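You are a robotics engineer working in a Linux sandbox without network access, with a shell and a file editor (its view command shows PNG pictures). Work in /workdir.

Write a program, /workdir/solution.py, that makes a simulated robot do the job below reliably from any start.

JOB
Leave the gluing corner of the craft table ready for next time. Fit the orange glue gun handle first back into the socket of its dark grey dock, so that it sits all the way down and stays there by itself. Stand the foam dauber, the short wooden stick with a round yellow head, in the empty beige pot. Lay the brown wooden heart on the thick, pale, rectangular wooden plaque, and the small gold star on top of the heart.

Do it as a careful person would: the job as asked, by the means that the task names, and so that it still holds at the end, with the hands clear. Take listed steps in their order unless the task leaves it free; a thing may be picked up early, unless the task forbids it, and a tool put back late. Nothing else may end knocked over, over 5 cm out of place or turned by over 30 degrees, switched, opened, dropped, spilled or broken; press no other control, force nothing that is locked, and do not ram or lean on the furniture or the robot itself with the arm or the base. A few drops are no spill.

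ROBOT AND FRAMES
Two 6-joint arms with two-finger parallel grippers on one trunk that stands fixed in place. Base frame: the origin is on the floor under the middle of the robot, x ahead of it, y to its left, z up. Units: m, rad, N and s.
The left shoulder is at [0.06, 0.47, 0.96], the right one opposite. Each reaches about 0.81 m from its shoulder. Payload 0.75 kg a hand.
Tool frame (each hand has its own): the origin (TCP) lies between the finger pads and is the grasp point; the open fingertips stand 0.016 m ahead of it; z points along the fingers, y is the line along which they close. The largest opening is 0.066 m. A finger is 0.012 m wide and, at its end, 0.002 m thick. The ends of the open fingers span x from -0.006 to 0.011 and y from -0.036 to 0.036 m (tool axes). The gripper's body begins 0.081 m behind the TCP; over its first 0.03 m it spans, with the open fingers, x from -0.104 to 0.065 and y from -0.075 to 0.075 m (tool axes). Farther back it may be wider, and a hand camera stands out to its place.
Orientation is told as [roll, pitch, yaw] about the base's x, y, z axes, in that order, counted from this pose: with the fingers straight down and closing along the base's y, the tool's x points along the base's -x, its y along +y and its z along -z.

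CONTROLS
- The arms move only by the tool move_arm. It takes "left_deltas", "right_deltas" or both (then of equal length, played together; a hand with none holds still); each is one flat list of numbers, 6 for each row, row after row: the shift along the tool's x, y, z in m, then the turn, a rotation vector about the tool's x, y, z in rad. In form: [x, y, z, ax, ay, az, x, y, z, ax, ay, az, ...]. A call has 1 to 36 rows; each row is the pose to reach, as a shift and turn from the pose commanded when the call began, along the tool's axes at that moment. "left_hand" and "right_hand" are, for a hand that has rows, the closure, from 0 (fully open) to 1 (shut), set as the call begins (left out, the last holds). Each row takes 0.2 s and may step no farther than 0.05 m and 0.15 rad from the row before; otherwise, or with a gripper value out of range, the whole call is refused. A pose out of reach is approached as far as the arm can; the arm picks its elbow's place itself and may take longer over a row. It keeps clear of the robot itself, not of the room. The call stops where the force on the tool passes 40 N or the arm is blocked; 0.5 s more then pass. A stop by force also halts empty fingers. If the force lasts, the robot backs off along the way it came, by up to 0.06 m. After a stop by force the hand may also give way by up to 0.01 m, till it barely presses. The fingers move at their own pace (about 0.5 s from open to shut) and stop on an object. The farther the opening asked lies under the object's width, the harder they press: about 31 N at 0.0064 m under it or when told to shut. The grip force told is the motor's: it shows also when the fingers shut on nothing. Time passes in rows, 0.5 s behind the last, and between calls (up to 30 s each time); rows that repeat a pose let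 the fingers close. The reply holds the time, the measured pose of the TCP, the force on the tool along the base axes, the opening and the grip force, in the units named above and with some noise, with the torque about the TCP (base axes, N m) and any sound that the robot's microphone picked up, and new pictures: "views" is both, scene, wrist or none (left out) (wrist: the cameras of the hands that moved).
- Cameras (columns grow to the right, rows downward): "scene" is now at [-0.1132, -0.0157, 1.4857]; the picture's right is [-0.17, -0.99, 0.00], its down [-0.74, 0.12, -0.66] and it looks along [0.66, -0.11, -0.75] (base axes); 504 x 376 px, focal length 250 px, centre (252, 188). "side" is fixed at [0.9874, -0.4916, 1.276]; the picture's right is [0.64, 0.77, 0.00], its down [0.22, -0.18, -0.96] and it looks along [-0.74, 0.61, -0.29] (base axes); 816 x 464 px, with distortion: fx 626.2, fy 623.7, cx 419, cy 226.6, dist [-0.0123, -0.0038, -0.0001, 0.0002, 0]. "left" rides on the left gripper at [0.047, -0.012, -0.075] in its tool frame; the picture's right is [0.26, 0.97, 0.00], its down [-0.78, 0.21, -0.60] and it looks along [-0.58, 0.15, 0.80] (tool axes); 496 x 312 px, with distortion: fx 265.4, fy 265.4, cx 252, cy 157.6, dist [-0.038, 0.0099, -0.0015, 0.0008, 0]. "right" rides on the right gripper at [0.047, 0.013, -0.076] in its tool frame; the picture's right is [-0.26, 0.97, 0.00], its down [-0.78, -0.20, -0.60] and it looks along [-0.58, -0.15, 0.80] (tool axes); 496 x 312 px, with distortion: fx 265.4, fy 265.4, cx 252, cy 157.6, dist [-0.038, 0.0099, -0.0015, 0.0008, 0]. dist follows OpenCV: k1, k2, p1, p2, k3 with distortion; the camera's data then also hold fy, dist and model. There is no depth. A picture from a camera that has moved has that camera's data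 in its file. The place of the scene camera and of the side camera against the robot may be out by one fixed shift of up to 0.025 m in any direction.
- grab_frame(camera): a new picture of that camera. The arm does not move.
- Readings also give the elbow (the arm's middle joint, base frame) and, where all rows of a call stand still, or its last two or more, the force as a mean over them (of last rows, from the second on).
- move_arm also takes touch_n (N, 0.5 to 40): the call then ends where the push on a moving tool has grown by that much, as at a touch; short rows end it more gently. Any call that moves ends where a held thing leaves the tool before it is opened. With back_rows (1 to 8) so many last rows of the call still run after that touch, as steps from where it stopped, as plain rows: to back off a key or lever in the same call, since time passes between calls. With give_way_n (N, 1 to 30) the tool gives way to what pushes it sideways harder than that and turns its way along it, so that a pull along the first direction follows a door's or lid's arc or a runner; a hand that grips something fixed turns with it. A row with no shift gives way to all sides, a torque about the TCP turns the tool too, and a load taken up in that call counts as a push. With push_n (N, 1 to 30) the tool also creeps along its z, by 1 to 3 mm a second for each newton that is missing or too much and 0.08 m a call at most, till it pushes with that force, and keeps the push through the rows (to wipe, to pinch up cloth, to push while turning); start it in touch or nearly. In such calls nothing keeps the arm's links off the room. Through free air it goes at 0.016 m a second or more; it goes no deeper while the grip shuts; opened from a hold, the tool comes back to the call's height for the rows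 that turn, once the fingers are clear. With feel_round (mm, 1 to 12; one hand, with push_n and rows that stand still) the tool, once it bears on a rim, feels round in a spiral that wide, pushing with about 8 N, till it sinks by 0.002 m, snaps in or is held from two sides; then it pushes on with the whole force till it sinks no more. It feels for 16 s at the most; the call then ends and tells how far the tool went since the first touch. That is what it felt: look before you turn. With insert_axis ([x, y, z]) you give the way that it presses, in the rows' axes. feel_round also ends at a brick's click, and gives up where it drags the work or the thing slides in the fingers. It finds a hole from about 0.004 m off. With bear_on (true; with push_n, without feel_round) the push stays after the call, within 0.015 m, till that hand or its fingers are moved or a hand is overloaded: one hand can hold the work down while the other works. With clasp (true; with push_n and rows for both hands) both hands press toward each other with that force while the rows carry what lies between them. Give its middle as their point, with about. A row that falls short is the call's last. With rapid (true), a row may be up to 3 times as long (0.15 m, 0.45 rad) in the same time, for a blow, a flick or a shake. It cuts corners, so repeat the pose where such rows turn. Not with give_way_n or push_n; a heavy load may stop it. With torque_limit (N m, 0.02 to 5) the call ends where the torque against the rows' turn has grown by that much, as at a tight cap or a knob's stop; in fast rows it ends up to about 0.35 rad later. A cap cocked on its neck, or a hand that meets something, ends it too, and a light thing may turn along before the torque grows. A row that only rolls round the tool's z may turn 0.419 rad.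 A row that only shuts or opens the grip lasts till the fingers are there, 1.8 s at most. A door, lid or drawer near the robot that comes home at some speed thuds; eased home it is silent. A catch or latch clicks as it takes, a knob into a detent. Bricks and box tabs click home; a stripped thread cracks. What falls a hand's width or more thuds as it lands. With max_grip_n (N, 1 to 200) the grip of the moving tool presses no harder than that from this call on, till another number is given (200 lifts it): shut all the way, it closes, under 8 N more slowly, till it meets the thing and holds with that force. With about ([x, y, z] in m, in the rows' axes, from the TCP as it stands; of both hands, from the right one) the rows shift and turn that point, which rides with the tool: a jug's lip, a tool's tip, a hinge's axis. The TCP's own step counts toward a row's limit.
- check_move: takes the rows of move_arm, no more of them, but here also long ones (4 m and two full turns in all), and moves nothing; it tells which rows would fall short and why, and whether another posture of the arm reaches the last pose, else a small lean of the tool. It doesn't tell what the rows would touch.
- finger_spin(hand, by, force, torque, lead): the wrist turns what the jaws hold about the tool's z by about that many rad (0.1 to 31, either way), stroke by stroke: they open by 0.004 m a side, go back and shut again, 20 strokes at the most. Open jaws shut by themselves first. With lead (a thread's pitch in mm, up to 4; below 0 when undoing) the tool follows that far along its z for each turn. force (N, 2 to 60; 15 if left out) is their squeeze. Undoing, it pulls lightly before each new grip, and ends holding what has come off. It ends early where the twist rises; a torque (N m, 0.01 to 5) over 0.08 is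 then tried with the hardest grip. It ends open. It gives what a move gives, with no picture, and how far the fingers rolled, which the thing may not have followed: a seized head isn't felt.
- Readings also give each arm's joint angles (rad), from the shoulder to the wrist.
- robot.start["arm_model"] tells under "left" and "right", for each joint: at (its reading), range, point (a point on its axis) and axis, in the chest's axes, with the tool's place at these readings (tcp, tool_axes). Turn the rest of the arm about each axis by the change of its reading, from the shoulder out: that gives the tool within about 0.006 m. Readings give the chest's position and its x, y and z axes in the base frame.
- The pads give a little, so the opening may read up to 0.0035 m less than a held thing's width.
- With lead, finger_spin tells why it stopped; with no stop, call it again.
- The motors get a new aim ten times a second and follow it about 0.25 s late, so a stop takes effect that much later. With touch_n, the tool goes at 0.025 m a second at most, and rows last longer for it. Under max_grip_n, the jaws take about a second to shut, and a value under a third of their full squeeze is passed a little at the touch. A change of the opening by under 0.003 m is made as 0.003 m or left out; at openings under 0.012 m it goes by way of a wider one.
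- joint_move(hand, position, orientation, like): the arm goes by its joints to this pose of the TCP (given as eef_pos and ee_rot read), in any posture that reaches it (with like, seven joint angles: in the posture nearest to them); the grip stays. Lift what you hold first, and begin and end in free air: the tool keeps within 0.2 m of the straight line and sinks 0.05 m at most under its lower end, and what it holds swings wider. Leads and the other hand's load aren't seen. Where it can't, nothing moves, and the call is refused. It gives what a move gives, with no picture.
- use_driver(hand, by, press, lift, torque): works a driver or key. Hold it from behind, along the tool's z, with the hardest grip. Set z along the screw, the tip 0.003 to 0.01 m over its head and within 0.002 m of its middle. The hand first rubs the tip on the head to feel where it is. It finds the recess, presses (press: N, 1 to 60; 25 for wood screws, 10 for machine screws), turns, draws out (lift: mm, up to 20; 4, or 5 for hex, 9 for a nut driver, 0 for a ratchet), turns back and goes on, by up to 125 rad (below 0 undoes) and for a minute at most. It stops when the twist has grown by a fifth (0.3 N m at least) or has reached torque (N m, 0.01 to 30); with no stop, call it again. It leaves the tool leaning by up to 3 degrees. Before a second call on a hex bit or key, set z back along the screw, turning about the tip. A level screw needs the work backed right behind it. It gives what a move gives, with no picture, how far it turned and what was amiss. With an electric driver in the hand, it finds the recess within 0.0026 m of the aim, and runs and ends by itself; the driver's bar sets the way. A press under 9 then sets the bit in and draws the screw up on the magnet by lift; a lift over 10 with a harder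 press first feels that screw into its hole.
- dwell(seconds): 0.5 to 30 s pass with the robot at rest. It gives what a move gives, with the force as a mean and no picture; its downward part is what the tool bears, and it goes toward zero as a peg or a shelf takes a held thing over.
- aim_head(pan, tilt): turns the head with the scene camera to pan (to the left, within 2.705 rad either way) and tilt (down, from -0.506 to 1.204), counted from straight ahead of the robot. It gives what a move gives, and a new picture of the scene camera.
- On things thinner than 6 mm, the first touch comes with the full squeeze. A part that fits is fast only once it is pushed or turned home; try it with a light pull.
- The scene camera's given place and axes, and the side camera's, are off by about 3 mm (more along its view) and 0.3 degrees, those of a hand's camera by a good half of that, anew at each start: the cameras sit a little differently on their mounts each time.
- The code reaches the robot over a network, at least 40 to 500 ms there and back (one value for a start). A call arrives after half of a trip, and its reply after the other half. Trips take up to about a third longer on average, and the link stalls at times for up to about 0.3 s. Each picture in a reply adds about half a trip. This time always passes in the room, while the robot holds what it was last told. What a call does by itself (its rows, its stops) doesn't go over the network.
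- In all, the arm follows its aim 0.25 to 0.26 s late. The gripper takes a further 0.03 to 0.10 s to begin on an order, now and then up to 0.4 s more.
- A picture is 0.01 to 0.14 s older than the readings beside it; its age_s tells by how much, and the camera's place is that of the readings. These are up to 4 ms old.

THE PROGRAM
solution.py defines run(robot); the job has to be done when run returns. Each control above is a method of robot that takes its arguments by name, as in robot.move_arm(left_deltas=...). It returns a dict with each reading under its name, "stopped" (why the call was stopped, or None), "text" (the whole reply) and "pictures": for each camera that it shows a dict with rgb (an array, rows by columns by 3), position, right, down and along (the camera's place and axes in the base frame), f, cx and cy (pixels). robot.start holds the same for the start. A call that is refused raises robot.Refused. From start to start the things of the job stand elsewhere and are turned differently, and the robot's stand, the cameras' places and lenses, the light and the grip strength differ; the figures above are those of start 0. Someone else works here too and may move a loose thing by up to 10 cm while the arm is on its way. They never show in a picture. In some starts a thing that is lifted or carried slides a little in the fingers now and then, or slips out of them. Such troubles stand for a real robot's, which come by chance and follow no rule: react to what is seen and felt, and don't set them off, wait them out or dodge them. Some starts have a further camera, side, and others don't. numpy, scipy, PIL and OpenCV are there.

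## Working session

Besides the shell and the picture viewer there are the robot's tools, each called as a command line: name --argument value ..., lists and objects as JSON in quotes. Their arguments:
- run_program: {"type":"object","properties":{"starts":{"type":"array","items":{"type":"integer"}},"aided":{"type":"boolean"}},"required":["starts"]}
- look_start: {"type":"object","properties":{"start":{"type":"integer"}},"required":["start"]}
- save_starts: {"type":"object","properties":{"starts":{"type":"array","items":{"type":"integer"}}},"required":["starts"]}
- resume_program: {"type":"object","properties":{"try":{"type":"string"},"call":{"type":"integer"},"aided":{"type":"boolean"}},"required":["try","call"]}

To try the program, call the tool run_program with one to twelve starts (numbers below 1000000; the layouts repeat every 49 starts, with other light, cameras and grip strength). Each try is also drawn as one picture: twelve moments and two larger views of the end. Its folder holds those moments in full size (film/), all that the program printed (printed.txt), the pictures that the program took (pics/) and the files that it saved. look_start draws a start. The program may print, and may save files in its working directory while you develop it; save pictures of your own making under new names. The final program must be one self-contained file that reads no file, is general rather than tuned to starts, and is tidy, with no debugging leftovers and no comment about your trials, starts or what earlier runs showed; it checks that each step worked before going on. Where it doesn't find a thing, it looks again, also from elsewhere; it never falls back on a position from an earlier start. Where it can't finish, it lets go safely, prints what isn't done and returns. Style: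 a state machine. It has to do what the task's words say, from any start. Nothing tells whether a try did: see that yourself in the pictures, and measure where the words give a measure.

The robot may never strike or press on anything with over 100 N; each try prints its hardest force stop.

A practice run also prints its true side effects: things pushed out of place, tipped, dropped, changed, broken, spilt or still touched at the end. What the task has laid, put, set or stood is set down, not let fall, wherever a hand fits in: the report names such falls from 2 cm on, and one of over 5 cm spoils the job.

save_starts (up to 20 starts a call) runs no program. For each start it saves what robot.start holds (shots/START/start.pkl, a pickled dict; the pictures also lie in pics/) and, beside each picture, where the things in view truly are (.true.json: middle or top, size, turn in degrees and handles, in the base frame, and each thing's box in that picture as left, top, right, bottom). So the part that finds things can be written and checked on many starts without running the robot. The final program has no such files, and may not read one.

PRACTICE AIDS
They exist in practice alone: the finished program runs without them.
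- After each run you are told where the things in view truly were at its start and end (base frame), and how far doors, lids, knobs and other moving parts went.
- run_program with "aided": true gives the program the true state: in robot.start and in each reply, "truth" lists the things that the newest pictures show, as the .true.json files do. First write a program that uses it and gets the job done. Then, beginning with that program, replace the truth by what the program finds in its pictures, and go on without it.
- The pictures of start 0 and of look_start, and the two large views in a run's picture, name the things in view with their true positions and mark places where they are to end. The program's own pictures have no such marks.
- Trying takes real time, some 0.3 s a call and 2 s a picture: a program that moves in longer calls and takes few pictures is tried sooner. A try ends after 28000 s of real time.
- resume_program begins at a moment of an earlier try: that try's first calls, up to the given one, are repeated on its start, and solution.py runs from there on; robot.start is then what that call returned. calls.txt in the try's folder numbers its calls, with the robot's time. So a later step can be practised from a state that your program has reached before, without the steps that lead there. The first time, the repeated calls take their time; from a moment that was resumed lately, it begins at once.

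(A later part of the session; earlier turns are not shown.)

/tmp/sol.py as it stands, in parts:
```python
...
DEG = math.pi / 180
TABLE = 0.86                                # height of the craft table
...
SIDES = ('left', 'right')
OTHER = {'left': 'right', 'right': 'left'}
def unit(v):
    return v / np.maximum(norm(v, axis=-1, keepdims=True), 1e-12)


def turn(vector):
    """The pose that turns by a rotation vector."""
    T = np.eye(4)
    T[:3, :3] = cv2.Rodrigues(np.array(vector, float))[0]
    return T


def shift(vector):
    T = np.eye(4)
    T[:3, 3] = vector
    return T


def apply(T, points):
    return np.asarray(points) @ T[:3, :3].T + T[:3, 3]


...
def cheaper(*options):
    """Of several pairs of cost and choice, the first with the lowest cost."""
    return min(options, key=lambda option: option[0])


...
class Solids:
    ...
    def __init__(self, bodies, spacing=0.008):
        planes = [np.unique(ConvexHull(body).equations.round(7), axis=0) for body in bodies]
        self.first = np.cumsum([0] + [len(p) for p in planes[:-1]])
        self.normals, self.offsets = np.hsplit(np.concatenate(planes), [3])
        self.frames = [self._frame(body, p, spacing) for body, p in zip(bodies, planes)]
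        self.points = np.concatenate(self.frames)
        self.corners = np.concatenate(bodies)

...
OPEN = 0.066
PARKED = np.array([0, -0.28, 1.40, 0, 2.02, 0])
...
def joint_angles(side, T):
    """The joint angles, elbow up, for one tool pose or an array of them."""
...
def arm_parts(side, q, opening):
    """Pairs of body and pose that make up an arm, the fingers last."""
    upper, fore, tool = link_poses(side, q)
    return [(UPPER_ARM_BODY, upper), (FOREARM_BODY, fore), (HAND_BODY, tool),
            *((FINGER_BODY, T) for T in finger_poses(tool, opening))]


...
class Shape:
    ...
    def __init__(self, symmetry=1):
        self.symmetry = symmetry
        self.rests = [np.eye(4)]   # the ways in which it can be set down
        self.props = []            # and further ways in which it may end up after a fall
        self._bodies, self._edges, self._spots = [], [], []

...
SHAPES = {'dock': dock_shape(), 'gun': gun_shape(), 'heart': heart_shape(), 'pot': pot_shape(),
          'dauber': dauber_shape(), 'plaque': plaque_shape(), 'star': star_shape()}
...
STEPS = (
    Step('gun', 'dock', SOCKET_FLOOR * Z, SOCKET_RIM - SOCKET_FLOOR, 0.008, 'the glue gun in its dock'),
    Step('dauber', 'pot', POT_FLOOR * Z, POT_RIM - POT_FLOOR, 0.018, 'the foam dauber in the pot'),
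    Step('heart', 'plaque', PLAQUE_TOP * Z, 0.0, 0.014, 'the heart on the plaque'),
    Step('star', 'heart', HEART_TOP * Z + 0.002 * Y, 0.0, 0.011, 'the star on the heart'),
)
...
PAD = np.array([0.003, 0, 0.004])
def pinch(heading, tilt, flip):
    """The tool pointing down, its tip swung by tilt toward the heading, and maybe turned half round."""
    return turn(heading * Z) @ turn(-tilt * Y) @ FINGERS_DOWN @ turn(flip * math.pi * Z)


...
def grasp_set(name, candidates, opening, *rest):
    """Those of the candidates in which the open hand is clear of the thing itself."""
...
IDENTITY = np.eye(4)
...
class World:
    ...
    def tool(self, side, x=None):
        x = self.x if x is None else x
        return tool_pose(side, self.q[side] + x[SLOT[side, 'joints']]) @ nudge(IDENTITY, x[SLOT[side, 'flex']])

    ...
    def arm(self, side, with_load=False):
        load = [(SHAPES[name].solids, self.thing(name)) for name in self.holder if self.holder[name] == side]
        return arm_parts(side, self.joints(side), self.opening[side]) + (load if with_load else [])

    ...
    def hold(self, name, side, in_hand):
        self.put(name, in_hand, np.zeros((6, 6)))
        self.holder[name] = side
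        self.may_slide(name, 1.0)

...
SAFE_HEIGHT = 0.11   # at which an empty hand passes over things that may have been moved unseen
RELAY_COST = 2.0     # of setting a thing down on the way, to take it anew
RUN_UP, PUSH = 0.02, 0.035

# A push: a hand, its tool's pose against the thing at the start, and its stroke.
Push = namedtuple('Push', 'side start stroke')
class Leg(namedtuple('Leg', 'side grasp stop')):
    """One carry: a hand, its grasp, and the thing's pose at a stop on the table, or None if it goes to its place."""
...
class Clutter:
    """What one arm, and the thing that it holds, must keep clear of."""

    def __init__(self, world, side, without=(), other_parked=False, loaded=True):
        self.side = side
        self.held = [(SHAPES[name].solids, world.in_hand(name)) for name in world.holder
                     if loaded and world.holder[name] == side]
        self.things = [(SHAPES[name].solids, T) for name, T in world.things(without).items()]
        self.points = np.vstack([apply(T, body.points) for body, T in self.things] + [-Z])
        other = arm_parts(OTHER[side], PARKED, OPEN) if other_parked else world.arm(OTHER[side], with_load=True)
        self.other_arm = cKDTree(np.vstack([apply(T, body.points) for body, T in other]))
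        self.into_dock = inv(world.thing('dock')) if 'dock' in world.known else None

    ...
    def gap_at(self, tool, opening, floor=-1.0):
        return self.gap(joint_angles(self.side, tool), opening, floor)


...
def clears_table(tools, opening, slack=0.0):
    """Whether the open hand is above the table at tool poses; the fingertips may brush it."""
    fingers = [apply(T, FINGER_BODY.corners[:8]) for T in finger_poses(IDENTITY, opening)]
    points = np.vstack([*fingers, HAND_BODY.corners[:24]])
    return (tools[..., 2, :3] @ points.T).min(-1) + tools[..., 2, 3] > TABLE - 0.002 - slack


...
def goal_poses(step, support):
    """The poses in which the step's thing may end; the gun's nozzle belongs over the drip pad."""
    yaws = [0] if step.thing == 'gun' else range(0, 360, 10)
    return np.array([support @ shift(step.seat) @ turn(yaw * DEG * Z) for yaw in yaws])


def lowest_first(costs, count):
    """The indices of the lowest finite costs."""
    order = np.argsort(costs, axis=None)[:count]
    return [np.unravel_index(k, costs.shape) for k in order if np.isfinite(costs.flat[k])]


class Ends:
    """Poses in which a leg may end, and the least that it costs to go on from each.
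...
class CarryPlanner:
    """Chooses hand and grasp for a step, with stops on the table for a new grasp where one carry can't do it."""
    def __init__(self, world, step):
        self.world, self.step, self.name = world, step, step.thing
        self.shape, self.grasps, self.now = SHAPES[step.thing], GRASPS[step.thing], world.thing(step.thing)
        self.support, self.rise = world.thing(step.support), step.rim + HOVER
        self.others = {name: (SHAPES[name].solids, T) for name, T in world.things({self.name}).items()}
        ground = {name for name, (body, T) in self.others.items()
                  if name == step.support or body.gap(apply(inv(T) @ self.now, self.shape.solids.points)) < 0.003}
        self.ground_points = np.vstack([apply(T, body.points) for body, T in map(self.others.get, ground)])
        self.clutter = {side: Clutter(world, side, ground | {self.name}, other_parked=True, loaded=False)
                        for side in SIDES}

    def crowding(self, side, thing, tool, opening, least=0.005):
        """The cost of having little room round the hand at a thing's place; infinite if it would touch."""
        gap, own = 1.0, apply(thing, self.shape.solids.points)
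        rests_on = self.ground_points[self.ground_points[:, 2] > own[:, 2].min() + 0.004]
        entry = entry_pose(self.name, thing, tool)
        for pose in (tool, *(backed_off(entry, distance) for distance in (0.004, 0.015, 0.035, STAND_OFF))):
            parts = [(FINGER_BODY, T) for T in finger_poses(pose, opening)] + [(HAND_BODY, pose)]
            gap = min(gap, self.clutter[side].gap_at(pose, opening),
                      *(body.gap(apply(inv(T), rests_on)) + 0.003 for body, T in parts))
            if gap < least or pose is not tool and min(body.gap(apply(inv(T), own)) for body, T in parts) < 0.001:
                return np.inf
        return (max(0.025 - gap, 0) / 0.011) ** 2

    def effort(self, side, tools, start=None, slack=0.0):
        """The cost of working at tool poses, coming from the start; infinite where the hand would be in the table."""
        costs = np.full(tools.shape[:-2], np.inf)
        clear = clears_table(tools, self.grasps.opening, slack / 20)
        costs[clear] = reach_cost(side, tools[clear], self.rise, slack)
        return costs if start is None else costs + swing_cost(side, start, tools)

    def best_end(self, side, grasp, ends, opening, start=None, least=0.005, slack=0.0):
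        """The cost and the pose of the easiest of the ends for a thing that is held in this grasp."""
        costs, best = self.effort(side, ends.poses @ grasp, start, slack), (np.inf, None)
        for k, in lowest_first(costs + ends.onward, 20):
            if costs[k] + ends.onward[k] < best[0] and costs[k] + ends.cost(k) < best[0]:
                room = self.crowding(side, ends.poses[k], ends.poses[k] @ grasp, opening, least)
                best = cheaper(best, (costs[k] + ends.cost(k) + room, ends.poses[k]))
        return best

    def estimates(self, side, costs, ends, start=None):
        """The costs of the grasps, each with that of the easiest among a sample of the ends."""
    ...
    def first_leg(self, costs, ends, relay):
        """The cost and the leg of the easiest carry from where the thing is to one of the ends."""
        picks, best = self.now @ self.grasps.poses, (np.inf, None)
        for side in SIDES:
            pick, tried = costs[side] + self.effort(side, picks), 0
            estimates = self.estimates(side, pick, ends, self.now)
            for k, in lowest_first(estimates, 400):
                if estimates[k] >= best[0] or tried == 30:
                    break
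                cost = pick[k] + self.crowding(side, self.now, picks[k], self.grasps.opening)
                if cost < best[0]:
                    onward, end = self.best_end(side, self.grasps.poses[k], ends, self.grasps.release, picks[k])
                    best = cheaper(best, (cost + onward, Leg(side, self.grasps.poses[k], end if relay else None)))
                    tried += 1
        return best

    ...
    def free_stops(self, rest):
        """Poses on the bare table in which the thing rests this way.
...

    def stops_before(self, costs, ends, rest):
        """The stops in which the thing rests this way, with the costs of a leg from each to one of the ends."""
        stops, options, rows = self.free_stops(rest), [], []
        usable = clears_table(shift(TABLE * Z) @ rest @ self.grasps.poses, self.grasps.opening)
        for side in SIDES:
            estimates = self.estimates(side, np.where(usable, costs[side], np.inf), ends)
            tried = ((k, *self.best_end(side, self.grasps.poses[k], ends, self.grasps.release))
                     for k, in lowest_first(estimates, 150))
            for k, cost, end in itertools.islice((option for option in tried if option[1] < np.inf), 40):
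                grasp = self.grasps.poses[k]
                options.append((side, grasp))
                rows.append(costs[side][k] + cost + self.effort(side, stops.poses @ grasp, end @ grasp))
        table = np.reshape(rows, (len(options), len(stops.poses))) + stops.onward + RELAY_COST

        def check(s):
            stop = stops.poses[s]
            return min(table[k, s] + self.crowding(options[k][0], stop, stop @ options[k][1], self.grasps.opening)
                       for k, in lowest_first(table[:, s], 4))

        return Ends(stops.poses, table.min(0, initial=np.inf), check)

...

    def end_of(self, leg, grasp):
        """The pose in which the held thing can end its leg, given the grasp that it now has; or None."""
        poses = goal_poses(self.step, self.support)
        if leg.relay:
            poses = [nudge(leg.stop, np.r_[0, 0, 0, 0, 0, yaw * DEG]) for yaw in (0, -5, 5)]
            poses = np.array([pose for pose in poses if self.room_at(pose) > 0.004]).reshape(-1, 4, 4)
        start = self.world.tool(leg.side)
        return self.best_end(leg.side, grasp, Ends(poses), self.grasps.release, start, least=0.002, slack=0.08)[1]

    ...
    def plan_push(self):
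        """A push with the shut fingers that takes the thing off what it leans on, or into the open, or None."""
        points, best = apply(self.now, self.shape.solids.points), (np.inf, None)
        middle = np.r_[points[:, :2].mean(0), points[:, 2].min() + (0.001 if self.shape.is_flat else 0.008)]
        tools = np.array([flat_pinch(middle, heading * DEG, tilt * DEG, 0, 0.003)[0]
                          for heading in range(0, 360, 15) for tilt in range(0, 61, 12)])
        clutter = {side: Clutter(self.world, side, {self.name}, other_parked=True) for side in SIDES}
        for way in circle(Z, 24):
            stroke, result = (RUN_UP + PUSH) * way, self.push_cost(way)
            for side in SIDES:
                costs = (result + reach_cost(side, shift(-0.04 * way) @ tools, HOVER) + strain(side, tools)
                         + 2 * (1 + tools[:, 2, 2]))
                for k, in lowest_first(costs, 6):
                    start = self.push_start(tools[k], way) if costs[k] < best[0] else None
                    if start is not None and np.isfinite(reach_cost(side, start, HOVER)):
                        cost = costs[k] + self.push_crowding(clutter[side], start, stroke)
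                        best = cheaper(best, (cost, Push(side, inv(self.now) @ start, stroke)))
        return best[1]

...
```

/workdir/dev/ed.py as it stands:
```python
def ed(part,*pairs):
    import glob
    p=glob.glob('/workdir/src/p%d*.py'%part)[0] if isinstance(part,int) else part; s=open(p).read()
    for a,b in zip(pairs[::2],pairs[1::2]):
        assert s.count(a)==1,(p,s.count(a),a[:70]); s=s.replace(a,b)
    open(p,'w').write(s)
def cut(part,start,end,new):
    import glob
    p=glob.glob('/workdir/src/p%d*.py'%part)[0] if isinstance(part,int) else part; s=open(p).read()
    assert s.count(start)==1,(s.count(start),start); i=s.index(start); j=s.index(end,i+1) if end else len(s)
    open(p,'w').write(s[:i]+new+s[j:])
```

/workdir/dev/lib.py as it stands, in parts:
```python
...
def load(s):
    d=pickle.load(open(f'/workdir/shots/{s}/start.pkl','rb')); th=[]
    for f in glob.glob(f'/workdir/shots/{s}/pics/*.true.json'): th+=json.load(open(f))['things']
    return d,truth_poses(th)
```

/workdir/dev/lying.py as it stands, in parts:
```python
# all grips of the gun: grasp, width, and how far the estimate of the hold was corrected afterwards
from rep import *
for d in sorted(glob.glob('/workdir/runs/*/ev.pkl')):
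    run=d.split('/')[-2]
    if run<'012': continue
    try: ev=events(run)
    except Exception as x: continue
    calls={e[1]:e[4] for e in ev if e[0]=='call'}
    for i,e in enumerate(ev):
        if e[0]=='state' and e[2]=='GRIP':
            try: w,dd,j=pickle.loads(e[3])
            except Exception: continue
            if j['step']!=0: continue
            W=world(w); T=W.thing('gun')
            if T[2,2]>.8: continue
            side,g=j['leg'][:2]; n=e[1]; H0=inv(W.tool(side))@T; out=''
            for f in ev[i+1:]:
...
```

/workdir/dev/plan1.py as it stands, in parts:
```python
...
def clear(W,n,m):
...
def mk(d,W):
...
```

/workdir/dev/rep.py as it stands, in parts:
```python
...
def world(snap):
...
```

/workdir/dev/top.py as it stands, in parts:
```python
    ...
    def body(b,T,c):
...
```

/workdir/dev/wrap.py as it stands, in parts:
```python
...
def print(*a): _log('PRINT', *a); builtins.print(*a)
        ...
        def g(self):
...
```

```bash
cd /workdir; sed -n 330,504p src/p4_world.py; cat dev/wrap.py
```

```text
            view.pose = self.camera(view, self.x)

    def track(self, view):
        """Refines the state from the known things in a view; returns those that it bears out."""
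        names = sorted(name for name in self.known if self.outline(view, name)[2] > 0.15)
        start = self.fork()
        start.align(view, sorted(self.known - set(self.holder)))
        for _ in range(3):
            trial = start.fork()
            trial.fit(view, names, (6, 5, 4, 3, 2.5, 2, 2), self.x)
            seen = [name for name in names if trial.evidence(view, name).score > SCORES[name][1]]
            if seen == names or not seen:
                break
            names = seen
        if seen:
            self.x, self.P = trial.x, trial.P
        view.pose = self.camera(view, self.x)
        return set(seen)

    def borne_out(self, views, name):
        """The score of a held thing over several views, each counting by how much of the thing it shows.

        A flat thing lies in the hand's shadow, so that its colour tells little and its edges count twice.
        """
        for view in views:
            view.pose = self.camera(view, self.x)
        found = [self.evidence(view, name) for view in views]
        scores = [evidence.edges ** 2 if SHAPES[name].is_flat else evidence.score for evidence in found]
        shares = [evidence.share for evidence in found]
        return np.dot(shares, scores) / max(sum(shares), 0.3)

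    def fit_afresh(self, view, name, doubt):
        """Fits a thing whose outline may be off by this distance."""
        reach = np.clip(doubt / view.pixel_size(self.thing(name)[:3, 3]), 2, 10)
        self.fit(view, [name], np.linspace(reach, 2, round(doubt / 0.00067)))

    def trials(self, view, name, poses, covariance, needed):
        """The states that result from fitting a thing at each of the poses, with their merits, if they score as needed.

        A thing that has been seen from close by is likelier to be where it was.
        """
        for pose in poses:
            trial = self.fork()
            trial.put(name, pose, covariance)
            trial.fit_afresh(view, name, 0.008 if covariance is TUMBLED else 0.004)
            evidence = trial.evidence(view, name)
            view.pose = self.camera(view, self.x)
            score = evidence.score - 0.07 * (covariance is TUMBLED)
            stays = name in self.confirmed and is_near(trial.thing(name), self.thing(name), 0.012, 15 * DEG)
            shown = evidence.colour > 0.45 and evidence.share > 0.5 - 0.25 * stays
            if shown and score > needed and not trial.overlaps(name):
                yield score + 0.12 * stays, trial

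    def adopt(self, trials):
        """Goes over to the trial of most merit; returns whether there is one."""
        if trials:
            vars(self).update(vars(max(trials, key=lambda option: option[0])[1]))
        return bool(trials)

    def overlaps(self, name):
        """Whether a thing would stand in the table, or inside another thing that is not made to take it."""
        points = apply(self.thing(name), SHAPES[name].solids.points)
        others = [other for other in self.known - set(self.holder) - {name}
                  if name != CONTAINER.get(other) and other != CONTAINER.get(name)]
        return (points[:, 2].min() < TABLE - 0.008
                or any(SHAPES[other].solids.gap(apply(inv(self.thing(other)), points)) < -0.004 for other in others))

    def unexplained(self, view, name, bearer, height):
        """The view without the edges of table and other things, or anything that covers a flat one at this height."""
        view = view.fork()
        for rim in TABLE_RIMS if 'dock' in self.known else ():
            view.block(apply(self.thing('dock'), rim), 3)
        for other in self.known - {name}:
            T, shape = self.thing(other), SHAPES[other]
            higher = apply(T, shape.solids.corners)[:, 2].max() > height + 0.002
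            if SHAPES[name].is_flat and higher and other != bearer and SUPPORT.get(other) != name:
                for frame in shape.solids.frames:
                    view.block(apply(T, frame), 1.5)
            elif not other == bearer == CONTAINER.get(name):
                points, directions, _ = self.outline(view, other)
                for point, direction in zip(points, directions):
                    view.block(apply(T, point + np.outer((-0.004, 0, 0.004), direction)), 1.5)
        return view

    def search(self, view, name, near=None, fallen=False):
        """Seeks a thing on the table, all over its corner or near a point, and on the things that can bear it."""
        shape, places = SHAPES[name], grid(*WORK_AREA, 0.004) + TABLE * Z
        if name != 'dock':
            places = self.table_points(0.003 if name == 'star' else 0.004, 0.008)
        if near is not None:
            places = places[norm(places[:, :2] - near[:2], axis=1) < 0.15]
        places = places[view.shows(places + shape.height / 2 * Z)] - TABLE * Z
        surfaces = [(None, TABLE, places, NEWLY_FOUND)]
        for other, height in BEARERS.get(name, ()):
            if other in self.known and other not in self.holder:
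                T = self.thing(other)
                below = apply(inv(T), places + (T[2, 3] + height - 0.002) * Z)
                gaps = SHAPES[other].solids.gaps(below)
                surfaces.append((other, T[2, 3] + height, places[gaps < 0], NEWLY_FOUND))
                if fallen and shape.is_flat:
                    leaning = places[(gaps > -0.004) & (gaps < shape.extent)]
                    surfaces.append((other, T[2, 3] + 0.6 * height, leaning, TUMBLED))
        if fallen and not shape.is_flat:
            surfaces.append((None, TABLE + 0.008, places, TUMBLED))
        trials, needed = [], SCORES[name][2]
        if name in self.known:
            needed = max(needed, self.evidence(view, name).score + 0.12)
            trials += self.trials(view, name, [self.thing(name)], NEWLY_FOUND, needed)
        for bearer, height, places, covariance in surfaces:
            if len(places):
                rest_of_view = self.unexplained(view, name, bearer, height)
                for rest in shape.rests + shape.props * (bearer is None) if fallen else [IDENTITY]:
                    poses = rest_of_view.candidates(name, resting_poses(name, height, rest), places, 4 if bearer else 7)
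                    trials += self.trials(rest_of_view, name, poses, covariance, needed)
        found = self.adopt(trials)
        view.pose = self.camera(view, self.x)
        return found

    def search_in_hand(self, views, name):
        """Seeks a held thing that has slid along the fingers or turned between them, in views taken together."""
        side, before = self.holder[name], self.thing(name)
        pivot, own_axis = self.tool(side) @ shift(PAD), self.in_hand(name)[:3, 2 if SHAPES[name].is_flat else 0]
        poses = [pivot @ turn(pitch * DEG * Y) @ turn(roll * DEG * own_axis) @ inv(pivot) @ before
                 for pitch in range(-42, 43, 3) for roll in range(-21, 22, 3)]
        slides = grid((-0.021, -0.021), (0.021, 0.021), 0.003) @ pivot[:3, [0, 2, 1]].T
        needed, trials = max(self.borne_out(views, name) + 0.08, SCORES[name][1]), []
        best_view = views[0] if self.outline(views[0], name)[2] > 0.3 and not SHAPES[name].is_flat else views[-1]
        for pose in [before, *best_view.candidates(name, poses, slides, 10)]:
            trial = self.fork()
            trial.hold(name, side, inv(self.tool(side)) @ pose)
            trial.may_slide(name, 1.5)
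            for view in views:
                trial.fit_afresh(view, name, 0.007)
            step = difference(trial.thing(name), before)
            merit = trial.borne_out(views, name) - 0.8 * norm(step[:3]) - 0.05 * norm(step[3:])
            trials += [(merit, trial)] * bool(merit > needed)
        return self.adopt(trials)

    def check_hold(self, views, name):
        """Whether the views, the hand's own last, bear out how a thing is held, if need be after a search."""
        for _ in range(2):
            if self.borne_out(views, name) > 0.72 or not self.search_in_hand(views, name):
                break
        return self.borne_out(views, name) > SCORES[name][2]

    def see(self, view, wanted, fallen=()):
        """Takes in a picture; returns the things seen. Wanted things, and those that are gone, are sought in it."""
        side = view.camera
        if side in SIDES and self.opening[side] > 0.05 and side not in self.holder.values():
            if self.P[(SLOT[side, 'mount'][0],) * 2] > 0.0003 ** 2:
                self.fit_fingers(view)
        for name in self.known - set(self.holder):
            self.loosen(name, spread((0.0002, 0.0002, 0), (0, 0, 0.1)))
        self.prepare(view)
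        seen = self.track(view)
        for name in [name for name in SHAPES if name not in self.holder]:
            doubtful, near = name in wanted, None
            if name in self.known:
                evidence = self.evidence(view, name)
                doubtful = evidence.share > 0.25 if name in wanted else self.is_gone(view, name)
                if name in seen:
                    doubtful = doubtful and (name in fallen or name not in self.confirmed) and evidence.score < 0.7
                near = self.thing(name)[:3, 3] if name in self.confirmed | seen else None
            if doubtful and self.search(view, name, near, name in fallen):
                seen.add(name)
        if side == 'scene' and not self.holder:
            self.overview = view
        return seen

    def bare_spots(self, name):
        """Where a thing may be put for a while: where it is, and where the overview shows nothing unknown."""
        view, around = self.overview, np.vstack([0.02 * circle(Z, 6), 0.04 * circle(Z, 12)])
        places = self.table_points(0.025, 0.04)
        bare = view.mean_of(view.colour_maps(), list(COLOURS).index('pale'), around, places)
        return [np.r_[self.thing(name)[:2, 3], TABLE], *places[bare > 0.6]]

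# ======================= development wrapper (not part of the final program) =======================
import faulthandler, pickle, time, sys, builtins, traceback
faulthandler.dump_traceback_later(3400, exit=True)
np.set_printoptions(precision=1, suppress=True, linewidth=220)
_LOG = open('log.txt', 'w', buffering=1); _EV = []; _N = [0]; _T0 = time.time(); _JOB = []
def _log(*a): builtins.print(*a, file=_LOG)
def print(*a): _log('PRINT', *a); builtins.print(*a)
_call = Driver.call
def _c(self, control, **k):
    _N[0] += 1
    if _N[0] > 1500 or time.time() - _T0 > 3000: raise SystemExit('too many calls')
    r = _call(self, control, **k); _EV.append(('call', _N[0], control, k, {a: b for a, b in r.items() if a != 'pictures'}))
    if r.get('pictures'): _EV.append(('pic', _N[0], r['pictures']))
    if r.get('stopped'): _log('  STOPPED', r['stopped'])
    return r
Driver.call = _c
_follow = Driver.follow
def _f(self, side, path, pace, **o):
    q0 = self.world.q[side].copy()
    try: _follow(self, side, path, pace, **o)
    finally:
        r = [e for e in _EV if e[0] == 'call'][-1][4]; q = self.world.q[side]; d = difference(tool_pose(side, q), tool_pose(side, path[-1]))
        _EV.append(('follow', _N[0], side, q0, np.array(path), q.copy(), self.aim[side].copy(), self.lag[side].heading.copy()))
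        _log('  %3d t%.0f %s to' % (_N[0], r['time'], side[0]), self.world.tool(side)[:3, 3] * 1000, 'err', d[:3] * 1000, '%.1fdeg' % (norm(d[3:]) / DEG), 'F', np.round(r[side + '_contact_force']).astype(int), 'w %.1f' % (r[side + '_grip_width'] * 1000))
Driver.follow = _f
_sf = Driver.set_fingers
def _s(self, side, opening, force=200):
    try: _sf(self, side, opening, force)
    finally:
        r = [e for e in _EV if e[0] == 'call'][-1][4]; _log('  %3d fingers %s -> %.1f force %s' % (_N[0], side, r[side + '_grip_width'] * 1000, r[side + '_finger_force']), *(truth({'gun': 'glue gun', 'dauber': 'foam', 'heart': 'heart', 'star': 'star'}[_JOB[0].step.thing]) if _JOB[0].step else []))
Driver.set_fingers = _s
_see = World.see
def _w(self, view, wanted, fallen=()):
    def snap(): return {a: copy.deepcopy(b) for a, b in vars(self).items() if a != 'overview'}
    before = snap(); old = {n: self.thing(n) for n in self.known}; t = time.time(); seen = _see(self, view, wanted, fallen)
    _EV.append(('see', _N[0], view.camera, set(wanted), set(fallen), before, snap(), set(seen))); o = ''
    for n in SHAPES:
        if n not in self.known: continue
        e = self.evidence(view, n)
        if e.share > .1 or n in wanted:
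            d = difference(self.thing(n), old[n]) if n in old else None
            o += ' |%s%s %d %d %d%s' % (n[:3].upper() if n in wanted else n[:3], '' if n in seen else '?', *(np.array(e) * 99), ' new %s' % (self.thing(n)[:3, 3] * 1000) if d is None else ' d%.1f,%.1f' % (norm(d[:3]) * 1000, norm(d[3:]) / DEG))
    _log('  %3d SEE %s %.1fs%s' % (_N[0], view.camera, time.time() - t, o))
    return seen
World.see = _w
def _rel(w, name):
    T = {t['name']: t for e in [e for e in _EV if e[0] == 'call'][-40:] for t in e[4].get('truth', [])}
    now = {t['name']: t for t in [e for e in _EV if e[0] == 'call'][-1][4].get('truth', [])}
    if name != 'gun' or 'glue gun' not in now or 'glue dock' not in T: return []
    g, E = now['glue gun'], w.thing('gun'); true = np.array(g['centre']) - np.r_[T['glue dock']['top'][:2], .86]
    return ['ERR', (apply(E, (.0065, 0, .0685)) - w.thing('dock')[:3, 3] - true) * 1000, 'yaw %.0f' % ((math.atan2(E[1, 0], E[0, 0]) / DEG + 270 - g['yaw']) % 360 - 180), 'tilt', E[:2, 2] / DEG, g.get('tilt')]
_ch = World.check_hold
def _h(self, views, name):
    t = time.time(); a, T = self.borne_out(views, name), self.thing(name); r = _ch(self, views, name); d = difference(self.thing(name), T)
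    _log('  %3d HOLD %.2f -> %.2f d%.1f,%.1f %.1fs' % (_N[0], a, self.borne_out(views, name), norm(d[:3]) * 1000, norm(d[3:]) / DEG, time.time() - t), *_rel(self, name))
    _EV.append(('hold', _N[0], {a: copy.deepcopy(b) for a, b in vars(self).items() if a != 'overview'})); return r
World.check_hold = _h
def _snap(job):
    return pickle.dumps(({a: b for a, b in vars(job.world).items() if a != 'overview'}, (job.driver.aim, {s: vars(l) for s, l in job.driver.lag.items()}),
            {a: (tuple(b) if a in ('leg', 'shove') and b else STEPS.index(b) if a == 'step' and b else b) for a, b in vars(job).items() if a not in ('world', 'driver', 'views')}))
def _events(name):
    import glob
    return pickle.load(open(glob.glob('/workdir/runs/%s*/ev.pkl' % name)[0], 'rb'))
def _restore(robot, name, n):
    ev = _events(name); job = Job(type('R', (), {'start': ev[0][2]})); job.driver.robot = robot; state = None
    st = [e for e in ev if e[0] == 'state' and e[1] == n]
    if st:
        w, d, j = pickle.loads(st[0][3]); state = State[st[0][2]]; vars(job.world).update(w); job.driver.aim = d[0]; [vars(job.driver.lag[s]).update(d[1][s]) for s in SIDES]; vars(job).update(j)
        job.leg = job.leg and Leg(*job.leg); job.shove = job.shove and Push(*job.shove); job.step = None if job.step is None else STEPS[job.step]
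    else:
        vars(job.world).update([e for e in ev if e[0] == 'see' and e[1] <= n][-1][6]); job.world.read(robot.start)
        for e in ev:
            if e[0] == 'follow' and e[1] <= n: job.driver.aim[e[2]], job.driver.lag[e[2]].heading = e[6], e[7]; job.driver.lag[e[2]].learn(e[5] - e[6], e[4][-1] - e[3], e[5] - e[3])
    v = [View('scene', e[2]['scene']) for e in ev if e[0] == 'pic' and 'scene' in e[2] and e[1] <= n]
    if v: job.world.overview = v[0]; job.world.prepare(v[0])
    _EV.append(ev[0]); _EV.extend(e for e in ev if e[0] == 'pic' and 'scene' in e[2] and e[1] <= n); _N[0] = n
    return job, state
def truth(word):
    r = [e for e in _EV if e[0] == 'call'][-1][4]
    return [(t['centre'], t['yaw'], t.get('tilt')) for t in r.get('truth', []) if word in t['name'] and 'centre' in t and 'yaw' in t and 'dock' not in t['name']][:1]
for _st in State:
    def _mk(fn, nm):
        def g(self):
            _log('%s (%.0fs) %s' % (nm, time.time() - _T0, self.step.thing if self.step else ''))
            _EV.append(('state', _N[0], nm, _snap(self)))
            try: r = fn(self)
            except (LookupError, ValueError): _log(traceback.format_exc()); builtins.print('BUG', traceback.format_exc()[-300:]); raise
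            if nm == 'PLAN' and r is State.REACH:
                T = self.world.thing(self.step.thing) @ self.leg.grasp
                _log('  leg', self.step.thing, self.leg.side, 'relay to %s z-axis %s' % (self.leg.stop[:3, 3] * 1000, self.leg.stop[:3, 2]) if self.leg.relay else '', 'tilt %.0f' % (math.acos(-T[2, 2]) / DEG), 'at', self.leg.grasp[:3, 3] * 1000, 'roll %.0f' % (math.asin(T[2, 1]) / DEG), 'q', joint_angles(self.leg.side, T).round(2).tolist())
            if nm == 'PLAN' and r is State.PUSH: _log('  push', self.shove.side, (self.world.thing(self.step.thing) @ self.shove.start)[:3, 2:].T * 1000, self.shove.stroke * 1000)
            return r
        g.__name__ = nm
        return g
    setattr(Job, _st.name.lower(), _mk(getattr(Job, _st.name.lower()), _st.name))
def run(robot):
    state = None
    if RESUME: job, state = _restore(robot, *RESUME)
    else: job = Job(robot); _EV.append(('start', 0, robot.start))
    _JOB.append(job)
    try:
        if ONLY: ONLY(job)
        else: job.run(*[state] * bool(state))
    except BaseException:
        _log(traceback.format_exc()); raise
    finally:
        for n in job.world.base:
            T = job.world.thing(n); _log('END', n, T[:3, 3] * 1000, 'yaw %.0f tilt %.1f' % (math.atan2(T[1, 0], T[0, 0]) / DEG, math.acos(min(T[2, 2], 1)) / DEG))
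        pickle.dump(_EV, open('ev.pkl', 'wb')); builtins.print('calls', _N[0], 'real %.0fs' % (time.time() - _T0))
ONLY = RESUME = None
```

```bash
cd /workdir/dev; export PYTHONPATH=.:$PYTHONPATH; cp -r ../src /tmp/src_026; cat ed.py; cat lib.py | head -30; cat > /tmp/e1.py <<'EOF'
from ed import *
ed(5,'''RELAY_COST = 2.0     # of setting a thing down on the way, to take it anew
''','''RELAY_COST = 2.0     # of setting a thing down on the way, to take it anew
HANDOVER_COST = 4.0  # of passing it from hand to hand
HANDOVER_PLACES = list(itertools.product((0.42, 0.50), (-0.1, 0, 0.1), TABLE + np.array([0.14, 0.21])))
''',
'''    def __init__(self, world, side, without=(), other_parked=False, loaded=True):
''','''    def __init__(self, world, side, without=(), other_at=None, loaded=True):
''',
'''        other = arm_parts(OTHER[side], PARKED, OPEN) if other_parked else world.arm(OTHER[side], with_load=True)
''','''        other = world.arm(OTHER[side], with_load=True) if other_at is None else arm_parts(OTHER[side], other_at, OPEN)
''',
'''        self.clutter = {side: Clutter(world, side, ground | {self.name}, other_parked=True, loaded=False)
                        for side in SIDES}

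    def crowding(self, side, thing, tool, opening, least=0.005):
''','''        self.clutter = {side: Clutter(world, side, ground | {self.name}, PARKED, loaded=False) for side in SIDES}

    def crowding(self, clutter, thing, tool, opening, least=0.005):
''',
'''gap = min(gap, self.clutter[side].gap_at(pose, opening),''','''gap = min(gap, clutter.gap_at(pose, opening),''',
'''room = self.crowding(side, ends.poses[k],''','''room = self.crowding(self.clutter[side], ends.poses[k],''',
'''cost = pick[k] + self.crowding(side, self.now,''','''cost = pick[k] + self.crowding(self.clutter[side], self.now,''',
'''{self.name}, other_parked=True) for side in SIDES}
        for way''','''{self.name}, PARKED) for side in SIDES}
        for way''')
cut(5,'    def stops_before(self','    def end_of(self','''    def last_legs(self, side, costs, ends, poses, relay=False):
        """A hand's easiest legs to one of the ends, and a table of their costs for a thing taken at these poses."""
        tried = ((k, *self.best_end(side, self.grasps.poses[k], ends, self.grasps.release))
                 for k, in lowest_first(self.estimates(side, costs, ends), 150))
        legs, rows = [], []
        for k, cost, end in itertools.islice((option for option in tried if option[1] < np.inf), 40):
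            grasp = self.grasps.poses[k]
            legs.append(Leg(side, grasp, end if relay else None))
            rows.append(costs[k] + cost + self.effort(side, poses @ grasp, end @ grasp))
        return legs, np.reshape(rows, (len(legs), len(poses)))

    def stops_before(self, costs, ends, rest):
        """The stops in which the thing rests this way, with the costs of a leg from each to one of the ends."""
        stops = self.free_stops(rest)
        usable = clears_table(shift(TABLE * Z) @ rest @ self.grasps.poses, self.grasps.opening)
        legs, tables = zip(*(self.last_legs(side, np.where(usable, costs[side], np.inf), ends, stops.poses)
                             for side in SIDES))
        legs, table = sum(legs, []), np.vstack(tables) + stops.onward + RELAY_COST

        def check(s):
            stop, opening = stops.poses[s], self.grasps.opening
            return min(table[k, s] + self.crowding(self.clutter[legs[k].side], stop, stop @ legs[k].grasp, opening)
                       for k, in lowest_first(table[:, s], 4))

        return Ends(stops.poses, table.min(0, initial=np.inf), check)

    def mid_air(self):
        """Poses clear above the things in which the thing can change hands; low and upright ones cost least."""
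        angles = itertools.product(range(0, 360, 30), (25, 55, 85), range(0, 360, 30))
        turns = np.array([turn(yaw * DEG * Z) @ turn(tilt * DEG * Y) @ turn(spin * DEG * Z) for yaw, tilt, spin in angles])
        poses = np.concatenate([shift(place) @ turns @ shift(-self.shape.middle) for place in HANDOVER_PLACES])
        points = self.shape.solids.points[::8] @ poses[:, :3, :3].transpose(0, 2, 1) + poses[:, None, :3, 3]
        others = cKDTree(np.vstack([apply(T, body.points) for body, T in self.others.values()]))
        heights = points[..., 2].min(1) - TABLE
        free = (others.query(points, distance_upper_bound=0.05)[0].min(1) > 0.035) & (heights > 0.05)
        return Ends(poses[free], (HANDOVER_COST + 10 * heights + 1 - poses[:, 2, 2])[free])

    def takers(self, side, costs, ends, stops):
        """The mid-air poses, the legs to ends or stops with which this hand can take over, and a table of the costs."""
        air = self.mid_air()
        legs, table = self.last_legs(side, costs[side], ends, air.poses)
        if not legs:
            legs, table = self.last_legs(side, costs[side], stops, air.poses, relay=True)
        return air.poses, legs, table + air.onward

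    def best_handover(self, side, grasp, start, takers):
        """The cost of passing on a thing held in this grasp, its pose for that, and the other hand's leg."""
        poses, legs, table = takers
        totals, best = table + self.effort(side, poses @ grasp, start), (np.inf, None, None)
        for k, in lowest_first(totals.min(1, initial=np.inf), 20):
            for s, in lowest_first(totals[k], 3):
                cost, tools = totals[k, s], {side: poses[s] @ grasp, legs[k].side: poses[s] @ legs[k].grasp}
                for hand in SIDES:
                    if cost < best[0]:
                        other_at = joint_angles(OTHER[hand], tools[OTHER[hand]])
                        clutter = Clutter(self.world, hand, {self.name}, other_at, loaded=False)
                        cost += self.crowding(clutter, poses[s], tools[hand], OPEN)
                best = cheaper(best, (cost, poses[s], legs[k]))
        return best

    def leg_to_hand(self, costs, ends, stops):
        """The cost and the leg of the easiest pick from which the other hand can take over."""
        picks, best = self.now @ self.grasps.poses, (np.inf, None)
        for side in SIDES:
            pick, takers = costs[side] + self.effort(side, picks), self.takers(OTHER[side], costs, ends, stops)
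            tried = ((k, pick[k] + self.crowding(self.clutter[side], self.now, picks[k], self.grasps.opening))
                     for k, in lowest_first(pick, 200))
            for k, cost in itertools.islice((option for option in tried if option[1] < best[0] - HANDOVER_COST), 30):
                cost += self.best_handover(side, self.grasps.poses[k], picks[k], takers)[0]
                best = cheaper(best, (cost, Leg(side, self.grasps.poses[k], None)))
        return best

    def grasp_costs(self, shunned):
        """The costs of the grasps for each hand; shunned lists hands and grasps that have failed."""
        costs = {side: self.grasps.costs.copy() for side in SIDES}
        for side, grasp in shunned:
            costs[side] += 2.0 * (norm(self.grasps.poses[:, :3, :3] - grasp[:3, :3], axis=(1, 2)) < 0.5)
        return costs

    def plan(self, shunned=()):
        """The next leg, or None.

        The last stop is an upright one. A gun may first change hands, and a thing that lies be laid down anew.
        """
        costs, ends = self.grasp_costs(shunned), Ends(goal_poses(self.step, self.support))
        best = self.first_leg(costs, ends, relay=False)
        if best[0] > 6:
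            stops = self.stops_before(costs, ends, IDENTITY)
            best = cheaper(best, self.first_leg(costs, stops, relay=True))
            if best[0] > 20 and self.name == 'gun':
                best = cheaper(best, self.leg_to_hand(costs, ends, stops))
            if best[0] > 25:
                rest = max(self.shape.rests, key=lambda pose: pose[2, :3] @ self.now[2, :3])
                best = cheaper(best, self.first_leg(costs, self.stops_before(costs, stops, rest), relay=True))
        self.cost = best[0]
        return best[1]

    def plan_handover(self, side, grasp):
        """The pose in which a held thing can change hands, and the other hand's leg; or two Nones."""
        costs, ends = self.grasp_costs(()), Ends(goal_poses(self.step, self.support))
        takers = self.takers(OTHER[side], costs, ends, self.stops_before(costs, ends, IDENTITY))
        return self.best_handover(side, grasp, self.world.tool(side), takers)[1:]

''')
EOF
python /tmp/e1.py; grep -n "other_parked" ../src/*.py; cat > plan6.py <<'EOF'
# planner on recorded and made-up falls of the gun: plan6.py rec | away N | any N
from plan1 import *
step=STEPS[0]; out=Counter(); rng=np.random.default_rng(int(os.environ.get('R',1))); cases=[]; ts=[]; bad=[]
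d0,_=load(0)
if sys.argv[1]=='rec':
    cases=[(r,d0,W) for r,W in pickle.load(open('falls.pkl','rb')) if W['gun'][2,2]<.9 and len(W)==7]
elif sys.argv[1]=='bad': cases=pickle.load(open(sys.argv[2],'rb'))
else:
    sh=SHAPES['gun']
    while len(cases)<int(sys.argv[2]):
        s=int(rng.integers(40)); d,W0=load(s)
        if len(W0)<7: continue
        W=dict(W0); g=W0['gun']
        for _ in range(50):
            if sys.argv[1]=='away': W['gun']=shift(g[:3,3]+np.r_[rng.normal(-.005,.025),rng.normal(.015,.025),0])@turn(rng.normal(88,16)*DEG*Z)@sh.rests[1]
            elif sys.argv[1]=='mid': W['gun']=shift(np.r_[.44+rng.normal(0,.03),g[1,3]+rng.normal(.02,.05),TABLE])@turn(rng.normal(130,35)*DEG*Z)@sh.rests[rng.integers(1,3)]
            elif sys.argv[1]=='near': W['gun']=shift(g[:3,3]+np.r_[rng.normal(-.03,.03),rng.normal(.0,.025),0])@turn(rng.normal(92,16)*DEG*Z)@sh.rests[2]
            else: W['gun']=shift(g[:3,3]+np.r_[rng.normal(-.03,.04),rng.normal(.0,.03),0])@turn(rng.normal(92,16)*DEG*Z)@sh.props[rng.integers(2)]
            if clear(W,'gun',.002): cases.append((s,d,W)); break
for name,d,W in cases:
    W=dict(W); W1=dict(W); r=''; info=[]
    for i in range(6):
        t=time.time(); w=mk(d,W); P=CarryPlanner(w,step); leg=P.plan(); ts.append(time.time()-t); info.append(round(P.cost))  if leg else 0
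        if leg is None:
            push=P.plan_push()
            if push is None: r+='x'; break
            r+='p'; W['gun']=shift(PUSH*unit(push.stroke))@W['gun']; continue
        z=apply(leg.grasp,PAD[None])[0][2]; r+=leg.side[0].upper() if W['gun'][2,2]>.9 else leg.side[0]+('b' if z>.1 else 'h' if z>.04 else 'f')
        w.q[leg.side]=joint_angles(leg.side,shift(.04*Z)@W['gun']@leg.grasp); w.hold('gun',leg.side,inv(leg.grasp)); P=CarryPlanner(w,step)
        if P.end_of(leg,leg.grasp) is None:
            pose,leg=P.plan_handover(leg.side,leg.grasp)
            if leg is None: r+='!'; break
            r+='>'+leg.side[0].upper(); info.append((pose[:3,3]*100).round().tolist()+[round(math.acos(pose[2,2])/DEG)])
        if leg.stop is None: break
        W['gun']=leg.stop; r+=' '
    out[r]+=1; g=W1['gun']
    print(name,r,info,(g[:2,3]*1000).round(),'z',g[:3,2].round(2),'dock',(W['dock'][:2,3]*1000).round(),'%.0fs'%max(ts[-i-1:]),flush=True)
    if r[-1] in 'xp!': bad.append((name,d,W1))
print(dict(out),'time',np.percentile(ts,[50,90,100]).round(1)); pickle.dump(bad,open('/tmp/bad_%s.pkl'%sys.argv[1],'wb'))
EOF
time python plan6.py rec
```

```text
def ed(part,*pairs):
    import glob
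    p=glob.glob('/workdir/src/p%d*.py'%part)[0] if isinstance(part,int) else part; s=open(p).read()
    for a,b in zip(pairs[::2],pairs[1::2]):
        assert s.count(a)==1,(p,s.count(a),a[:70]); s=s.replace(a,b)
    open(p,'w').write(s)
def cut(part,start,end,new):
    import glob
    p=glob.glob('/workdir/src/p%d*.py'%part)[0] if isinstance(part,int) else part; s=open(p).read()
    assert s.count(start)==1,(s.count(start),start); i=s.index(start); j=s.index(end,i+1) if end else len(s)
    open(p,'w').write(s[:i]+new+s[j:])
import sys,pickle,json,glob,os,time,types
sys.dont_write_bytecode=True
def source(upto=9): return ''.join(open(f).read() for f in sorted(glob.glob('/workdir/src/p[1-%d]*.py'%upto)))
open('/tmp/sol.py','w').write(source()); sys.path.insert(0,'/tmp')
import sol; from sol import *
np.set_printoptions(precision=3,suppress=True,linewidth=200)
NAMES={'gun':'glue gun','dock':'glue dock','dauber':'foam dauber','pot':'stir stick pot','heart':'wooden heart','plaque':'pine plaque','star':'star charm'}
def truth_poses(things):
    T={t['name']:t for t in things}; o={}
    for k,n in NAMES.items():
        if n not in T: continue
        t=T[n]; c=np.array(t.get('centre',t.get('top'))); a=math.radians(t['yaw']); z=t['foot_top_z'][0] if k!='dock' else .86
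        if k in('gun','dock'): a-=math.pi/2
        o[k]=shift(np.r_[c[:2],z])@turn(a*Z)@shift({'gun':-.0065*X,'star':-.0015*Y}.get(k,0*X))
    return o
def load(s):
    d=pickle.load(open(f'/workdir/shots/{s}/start.pkl','rb')); th=[]
    for f in glob.glob(f'/workdir/shots/{s}/pics/*.true.json'): th+=json.load(open(f))['things']
    return d,truth_poses(th)
016_start9 rf>L [18, [34.0, 5.0, 98.0, 85]] [560. -72.] z [1.   0.06 0.04] dock [619.  97.] 3s
017_start14 lb [10] [546. -84.] z [-0.99  0.13  0.04] dock [619.  93.] 4s
017_start16 lf>R [38, [33.0, -14.0, 98.0, 85]] [444. 132.] z [-0.8   0.59  0.04] dock [618.  92.] 11s
023_start33 lb L [5, 1] [439.  11.] z [-0.14  0.81  0.57] dock [623. 151.] 2s
024_start39 lb L [6, 3] [558. -52.] z [0.03 0.76 0.65] dock [620. 101.] 3s
025_start60 rf>L [19, [34.0, -5.0, 98.0, 85]] [572. -72.] z [1.   0.   0.03] dock [623. 103.] 5s
025_start63 lb [5] [417. -87.] z [-0.95 -0.32  0.05] dock [614.  98.] 0s
025_start69 rf>L [16, [39.0, -17.0, 94.0, 55]] [432. -25.] z [-0.31  0.95  0.04] dock [624.  47.] 8s
026_start70 x [] [625. -38.] z [ 0.87 -0.49 -0.01] dock [625. 100.] 14s
026_start71 lb L [15, 2] [461.  20.] z [-0.61  0.79  0.05] dock [676.  99.] 5s
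026_start71 rb L [15, 5] [472. -71.] z [ 0.02 -1.    0.03] dock [674.  99.] 3s
026_start71 rb L [7, 2] [488.  -2.] z [-0.57 -0.58  0.58] dock [674.  98.] 2s
026_start72 rf>L [21, [34.0, 5.0, 105.0, 85]] [546. -39.] z [ 0.99 -0.1   0.03] dock [624.  96.] 3s
026_start73 rf>L [15, [38.0, 1.0, 98.0, 85]] [544. -56.] z [0.93 0.36 0.03] dock [617. 101.] 4s
026_start74 x [] [583.  -8.] z [0.99 0.1  0.03] dock [620. 150.] 13s
026_start76 lb [11] [467.  28.] z [-0.74 -0.66 -0.14] dock [621. 148.] 5s
026_start77 rf>L [16, [34.0, -5.0, 98.0, 85]] [ 547. -103.] z [1.   0.06 0.03] dock [618.  50.] 4s
026_start77 rb L [14, 2] [ 477. -172.] z [-0.96 -0.27  0.09] dock [617.  49.] 6s
026_start79 rb L [16, 4] [ 557. -110.] z [0.04 0.76 0.65] dock [620.  45.] 4s
026_start80 rf>L [23, [34.0, 9.0, 101.0, 55]] [526. -19.] z [ 0.97 -0.25  0.03] dock [621. 100.] 3s
{'rf>L': 7, 'lb': 3, 'lf>R': 1, 'lb L': 3, 'x': 2, 'rb L': 4} time [ 3.2  9.5 13.9]
real	2m5.375s
user	2m4.976s
sys	0m0.897s
```

```bash
cd /workdir/dev; export PYTHONPATH=.:$PYTHONPATH; cat > picks.py <<'EOF'
# share of made-up far falls with any free pick
from plan1 import *
import sol
rng=np.random.default_rng(2); sh=SHAPES['gun']; cases=[]; L={s:load(s) for s in range(40)}
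while len(cases)<80:
    s=int(rng.integers(40)); d,W0=L[s]
    if len(W0)<7: continue
    W=dict(W0); g=W0['gun']
    W['gun']=shift(g[:3,3]+np.r_[rng.normal(-.005,.025),rng.normal(.015,.025),0])@turn(rng.normal(88,16)*DEG*Z)@sh.rests[1]
    if clear(W,'gun',.002): cases.append((s,d,W))
def cands():
    for h,tilt,flip,skew,z in itertools.product((90,-90),range(36,145,6),(0,1),range(-60,61,10),(0.008,0.012,0.016)):
        for depth in (0.002,0.007):
            yield shift(z*Z)@turn(skew*DEG*Y)@pinch(h*DEG,tilt*DEG,flip)@shift(-PAD-depth*Z),0,np.array([skew,z,depth])*1e-6
G=grasp_set('gun',cands(),OPEN,OPEN,0,0); info=G.entries*1e6
print(Counter((abs(round(a)),round(b*1000)) for a,b,c in info))
rows=[]
for s,d,W in cases:
    P=CarryPlanner(mk(d,W),STEPS[0]); picks=P.now@G.poses; ok=np.zeros(len(picks),bool)
    for side in SIDES:
        e=P.effort(side,picks)
        for k in np.flatnonzero(np.isfinite(e)):
            if not ok[k] and np.isfinite(P.crowding(P.clutter[side],P.now,picks[k],OPEN)): ok[k]=True
    rows.append(ok)
rows=np.array(rows); pickle.dump((rows,info),open('/tmp/picks.pkl','wb'))
for sk in (0,10,20,30,40,50,60):
    m=abs(info[:,0])<sk+1
    print(sk,'z16 d2',rows[:,m&(info[:,1]>.015)&(info[:,2]<.003)].any(1).mean(),'any z d2',rows[:,m&(info[:,2]<.003)].any(1).mean(),'z16 any d',rows[:,m&(info[:,1]>.015)].any(1).mean(),'all',rows[:,m].any(1).mean())
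EOF
time python picks.py
```

```text
Counter({(10, 8): 248, (10, 16): 248, (20, 8): 246, (20, 16): 246, (10, 12): 246, (20, 12): 244, (30, 12): 236, (30, 16): 234, (40, 16): 186, (40, 12): 166, (0, 12): 128, (0, 16): 126, (0, 8): 126, (50, 12): 80, (50, 16): 50, (60, 12): 6})
0 z16 d2 0.675 any z d2 0.7625 z16 any d 0.6875 all 0.7625
10 z16 d2 0.875 any z d2 0.8875 z16 any d 0.875 all 0.8875
20 z16 d2 0.9125 any z d2 0.925 z16 any d 0.9125 all 0.925
30 z16 d2 0.95 any z d2 0.9625 z16 any d 0.9625 all 0.9625
40 z16 d2 0.975 any z d2 0.975 z16 any d 0.975 all 0.975
50 z16 d2 0.975 any z d2 0.975 z16 any d 0.9875 all 0.9875
60 z16 d2 0.975 any z d2 0.975 z16 any d 0.9875 all 0.9875
real	1m19.501s
user	1m18.201s
sys	0m0.619s
```

```bash
cd /workdir/dev; export PYTHONPATH=.:$PYTHONPATH; python lying.py 2>&1 | tail -32; cat lg.sh
```

```text
017_start14 58 l direct at [ 48.  -3. 119.] y [ 0.  -0.2 -1. ] z [-0.5  0.8 -0.2] w 36.7 turn:  RELEASE
017_start16 91 l relay at [-33.  -1. 119.] y [ 0.  -0.3 -1. ] z [ 0.2  0.9 -0.3] w 36.6 turn:  RELEASE
023_start33 77 l relay at [  6.  -0. 119.] y [ 0.  -1.  -0.2] z [ 0.5  0.2 -0.8] w 36.5 turn:  1 3 2 RELEASE
024_start39 35 l relay at [ 13.   0. 120.] y [ 0.   1.  -0.2] z [-0.2 -0.2 -1. ] w 36.7 turn:  2 2 2 RELEASE
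025_start60 36 r relay at [-0.  6. 14.] y [1. 0. 0.] z [ 0.  -0.7  0.7] w 51.5 turn:  3 3 3 RELEASE
025_start60 66 r relay at [ 48.   3. 119.] y [ 0.  -0.2  1. ] z [-0.3 -0.9 -0.2] w 36.6 turn:  21 21 21 21 RELEASE
025_start63 82 l direct at [ 48.  -3. 120.] y [ 0.  -0.5 -0.9] z [-0.3  0.8 -0.5] w 36.6 turn:  4 4 4 RELEASE
025_start69 70 r relay at [-1.  7. 45.] y [1. 0. 0.] z [ 0.  -0.9  0.5] w 46.5 turn:  33 35 35 RELEASE
026_start71 87 l relay at [-33.  -1. 119.] y [ 0.  -0.1 -1. ] z [ 0.2  1.  -0.1] w 36.6 turn:  1 11 10 11 RELEASE
026_start71 170 r relay at [ 49.  -3. 119.] y [ 0.  -0.2 -1. ] z [-0.6  0.7 -0.2] w 37.1 turn:  1 1 1 1 RELEASE
026_start71 253 r relay at [ 27.   1. 120.] y [ 0.  -0.8  0.6] z [ 0.  -0.6 -0.8] w 36.2 turn:  1 1 1 1 RELEASE
026_start76 100 l direct at [ 48.  -3. 119.] y [ 0. -0. -1.] z [-0.3  0.9 -0. ] w 36.5 turn:  2 2 2 2 RELEASE
026_start77 40 r relay at [-0.  7. 16.] y [1. 0. 0.] z [ 0.  -0.9  0.5] w 51.6 turn:  2 0 0 1 RELEASE
026_start77 75 r relay at [-34.   0. 119.] y [ 0.  -0.1  1. ] z [ 0.5 -0.9 -0.1] w 36.5 turn:  1 2 1 1 RELEASE
026_start77 132 r relay at [ 60.  -4. 119.] y [ 0.  -0.2 -1. ] z [-0.8  0.6 -0.1] w 37.3 turn:  22 26 29 28 29 RELEASE
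026_start79 38 r relay at [-34.   0. 119.] y [ 0.  -0.3  1. ] z [ 0.5 -0.8 -0.3] w 36.4 turn:  1 1 2 1 RELEASE
026_start80 39 r relay at [-1.  6. 14.] y [ 0.9  0.  -0.3] z [ 0.2 -0.7  0.6] w 55.2 turn:  23 42 43 PLAN
026_start80 91 r relay at [-2.  4. 11.] y [-0.9 -0.   0.3] z [ 0.2 -0.9  0.5] w 58.2 turn:  31 52 53 PLAN
026_start80 134 r relay at [-0.  7. 16.] y [1. 0. 0.] z [ 0.  -0.9  0.5] w 51.6 turn:  2 2 3 1 RELEASE
026_start80 170 r relay at [-29.   3. 119.] y [ 0.   0.1 -1. ] z [ 0.6 -0.8 -0.1] w 36.6 turn:  1 1 1 1 RELEASE
#!/bin/bash
# lg.sh RUN from to [keep-regex]
awk -v a=$2 -v b=$3 '{n=$1+0; if (n>0) cur=n; if (cur>=a && cur<=b) print}' /workdir/runs/$1*/log.txt | python -c "
import sys,re
keep='${4:-^$}'
for l in sys.stdin:
    l=re.sub(r' \|([a-z]{3})(\??)[^|\n]*?(?= \||$)',lambda m:m.group(0) if re.search(keep,m.group(1)) else '',l.rstrip())
    print(re.sub(r' +',' ',l)[:200])"
```

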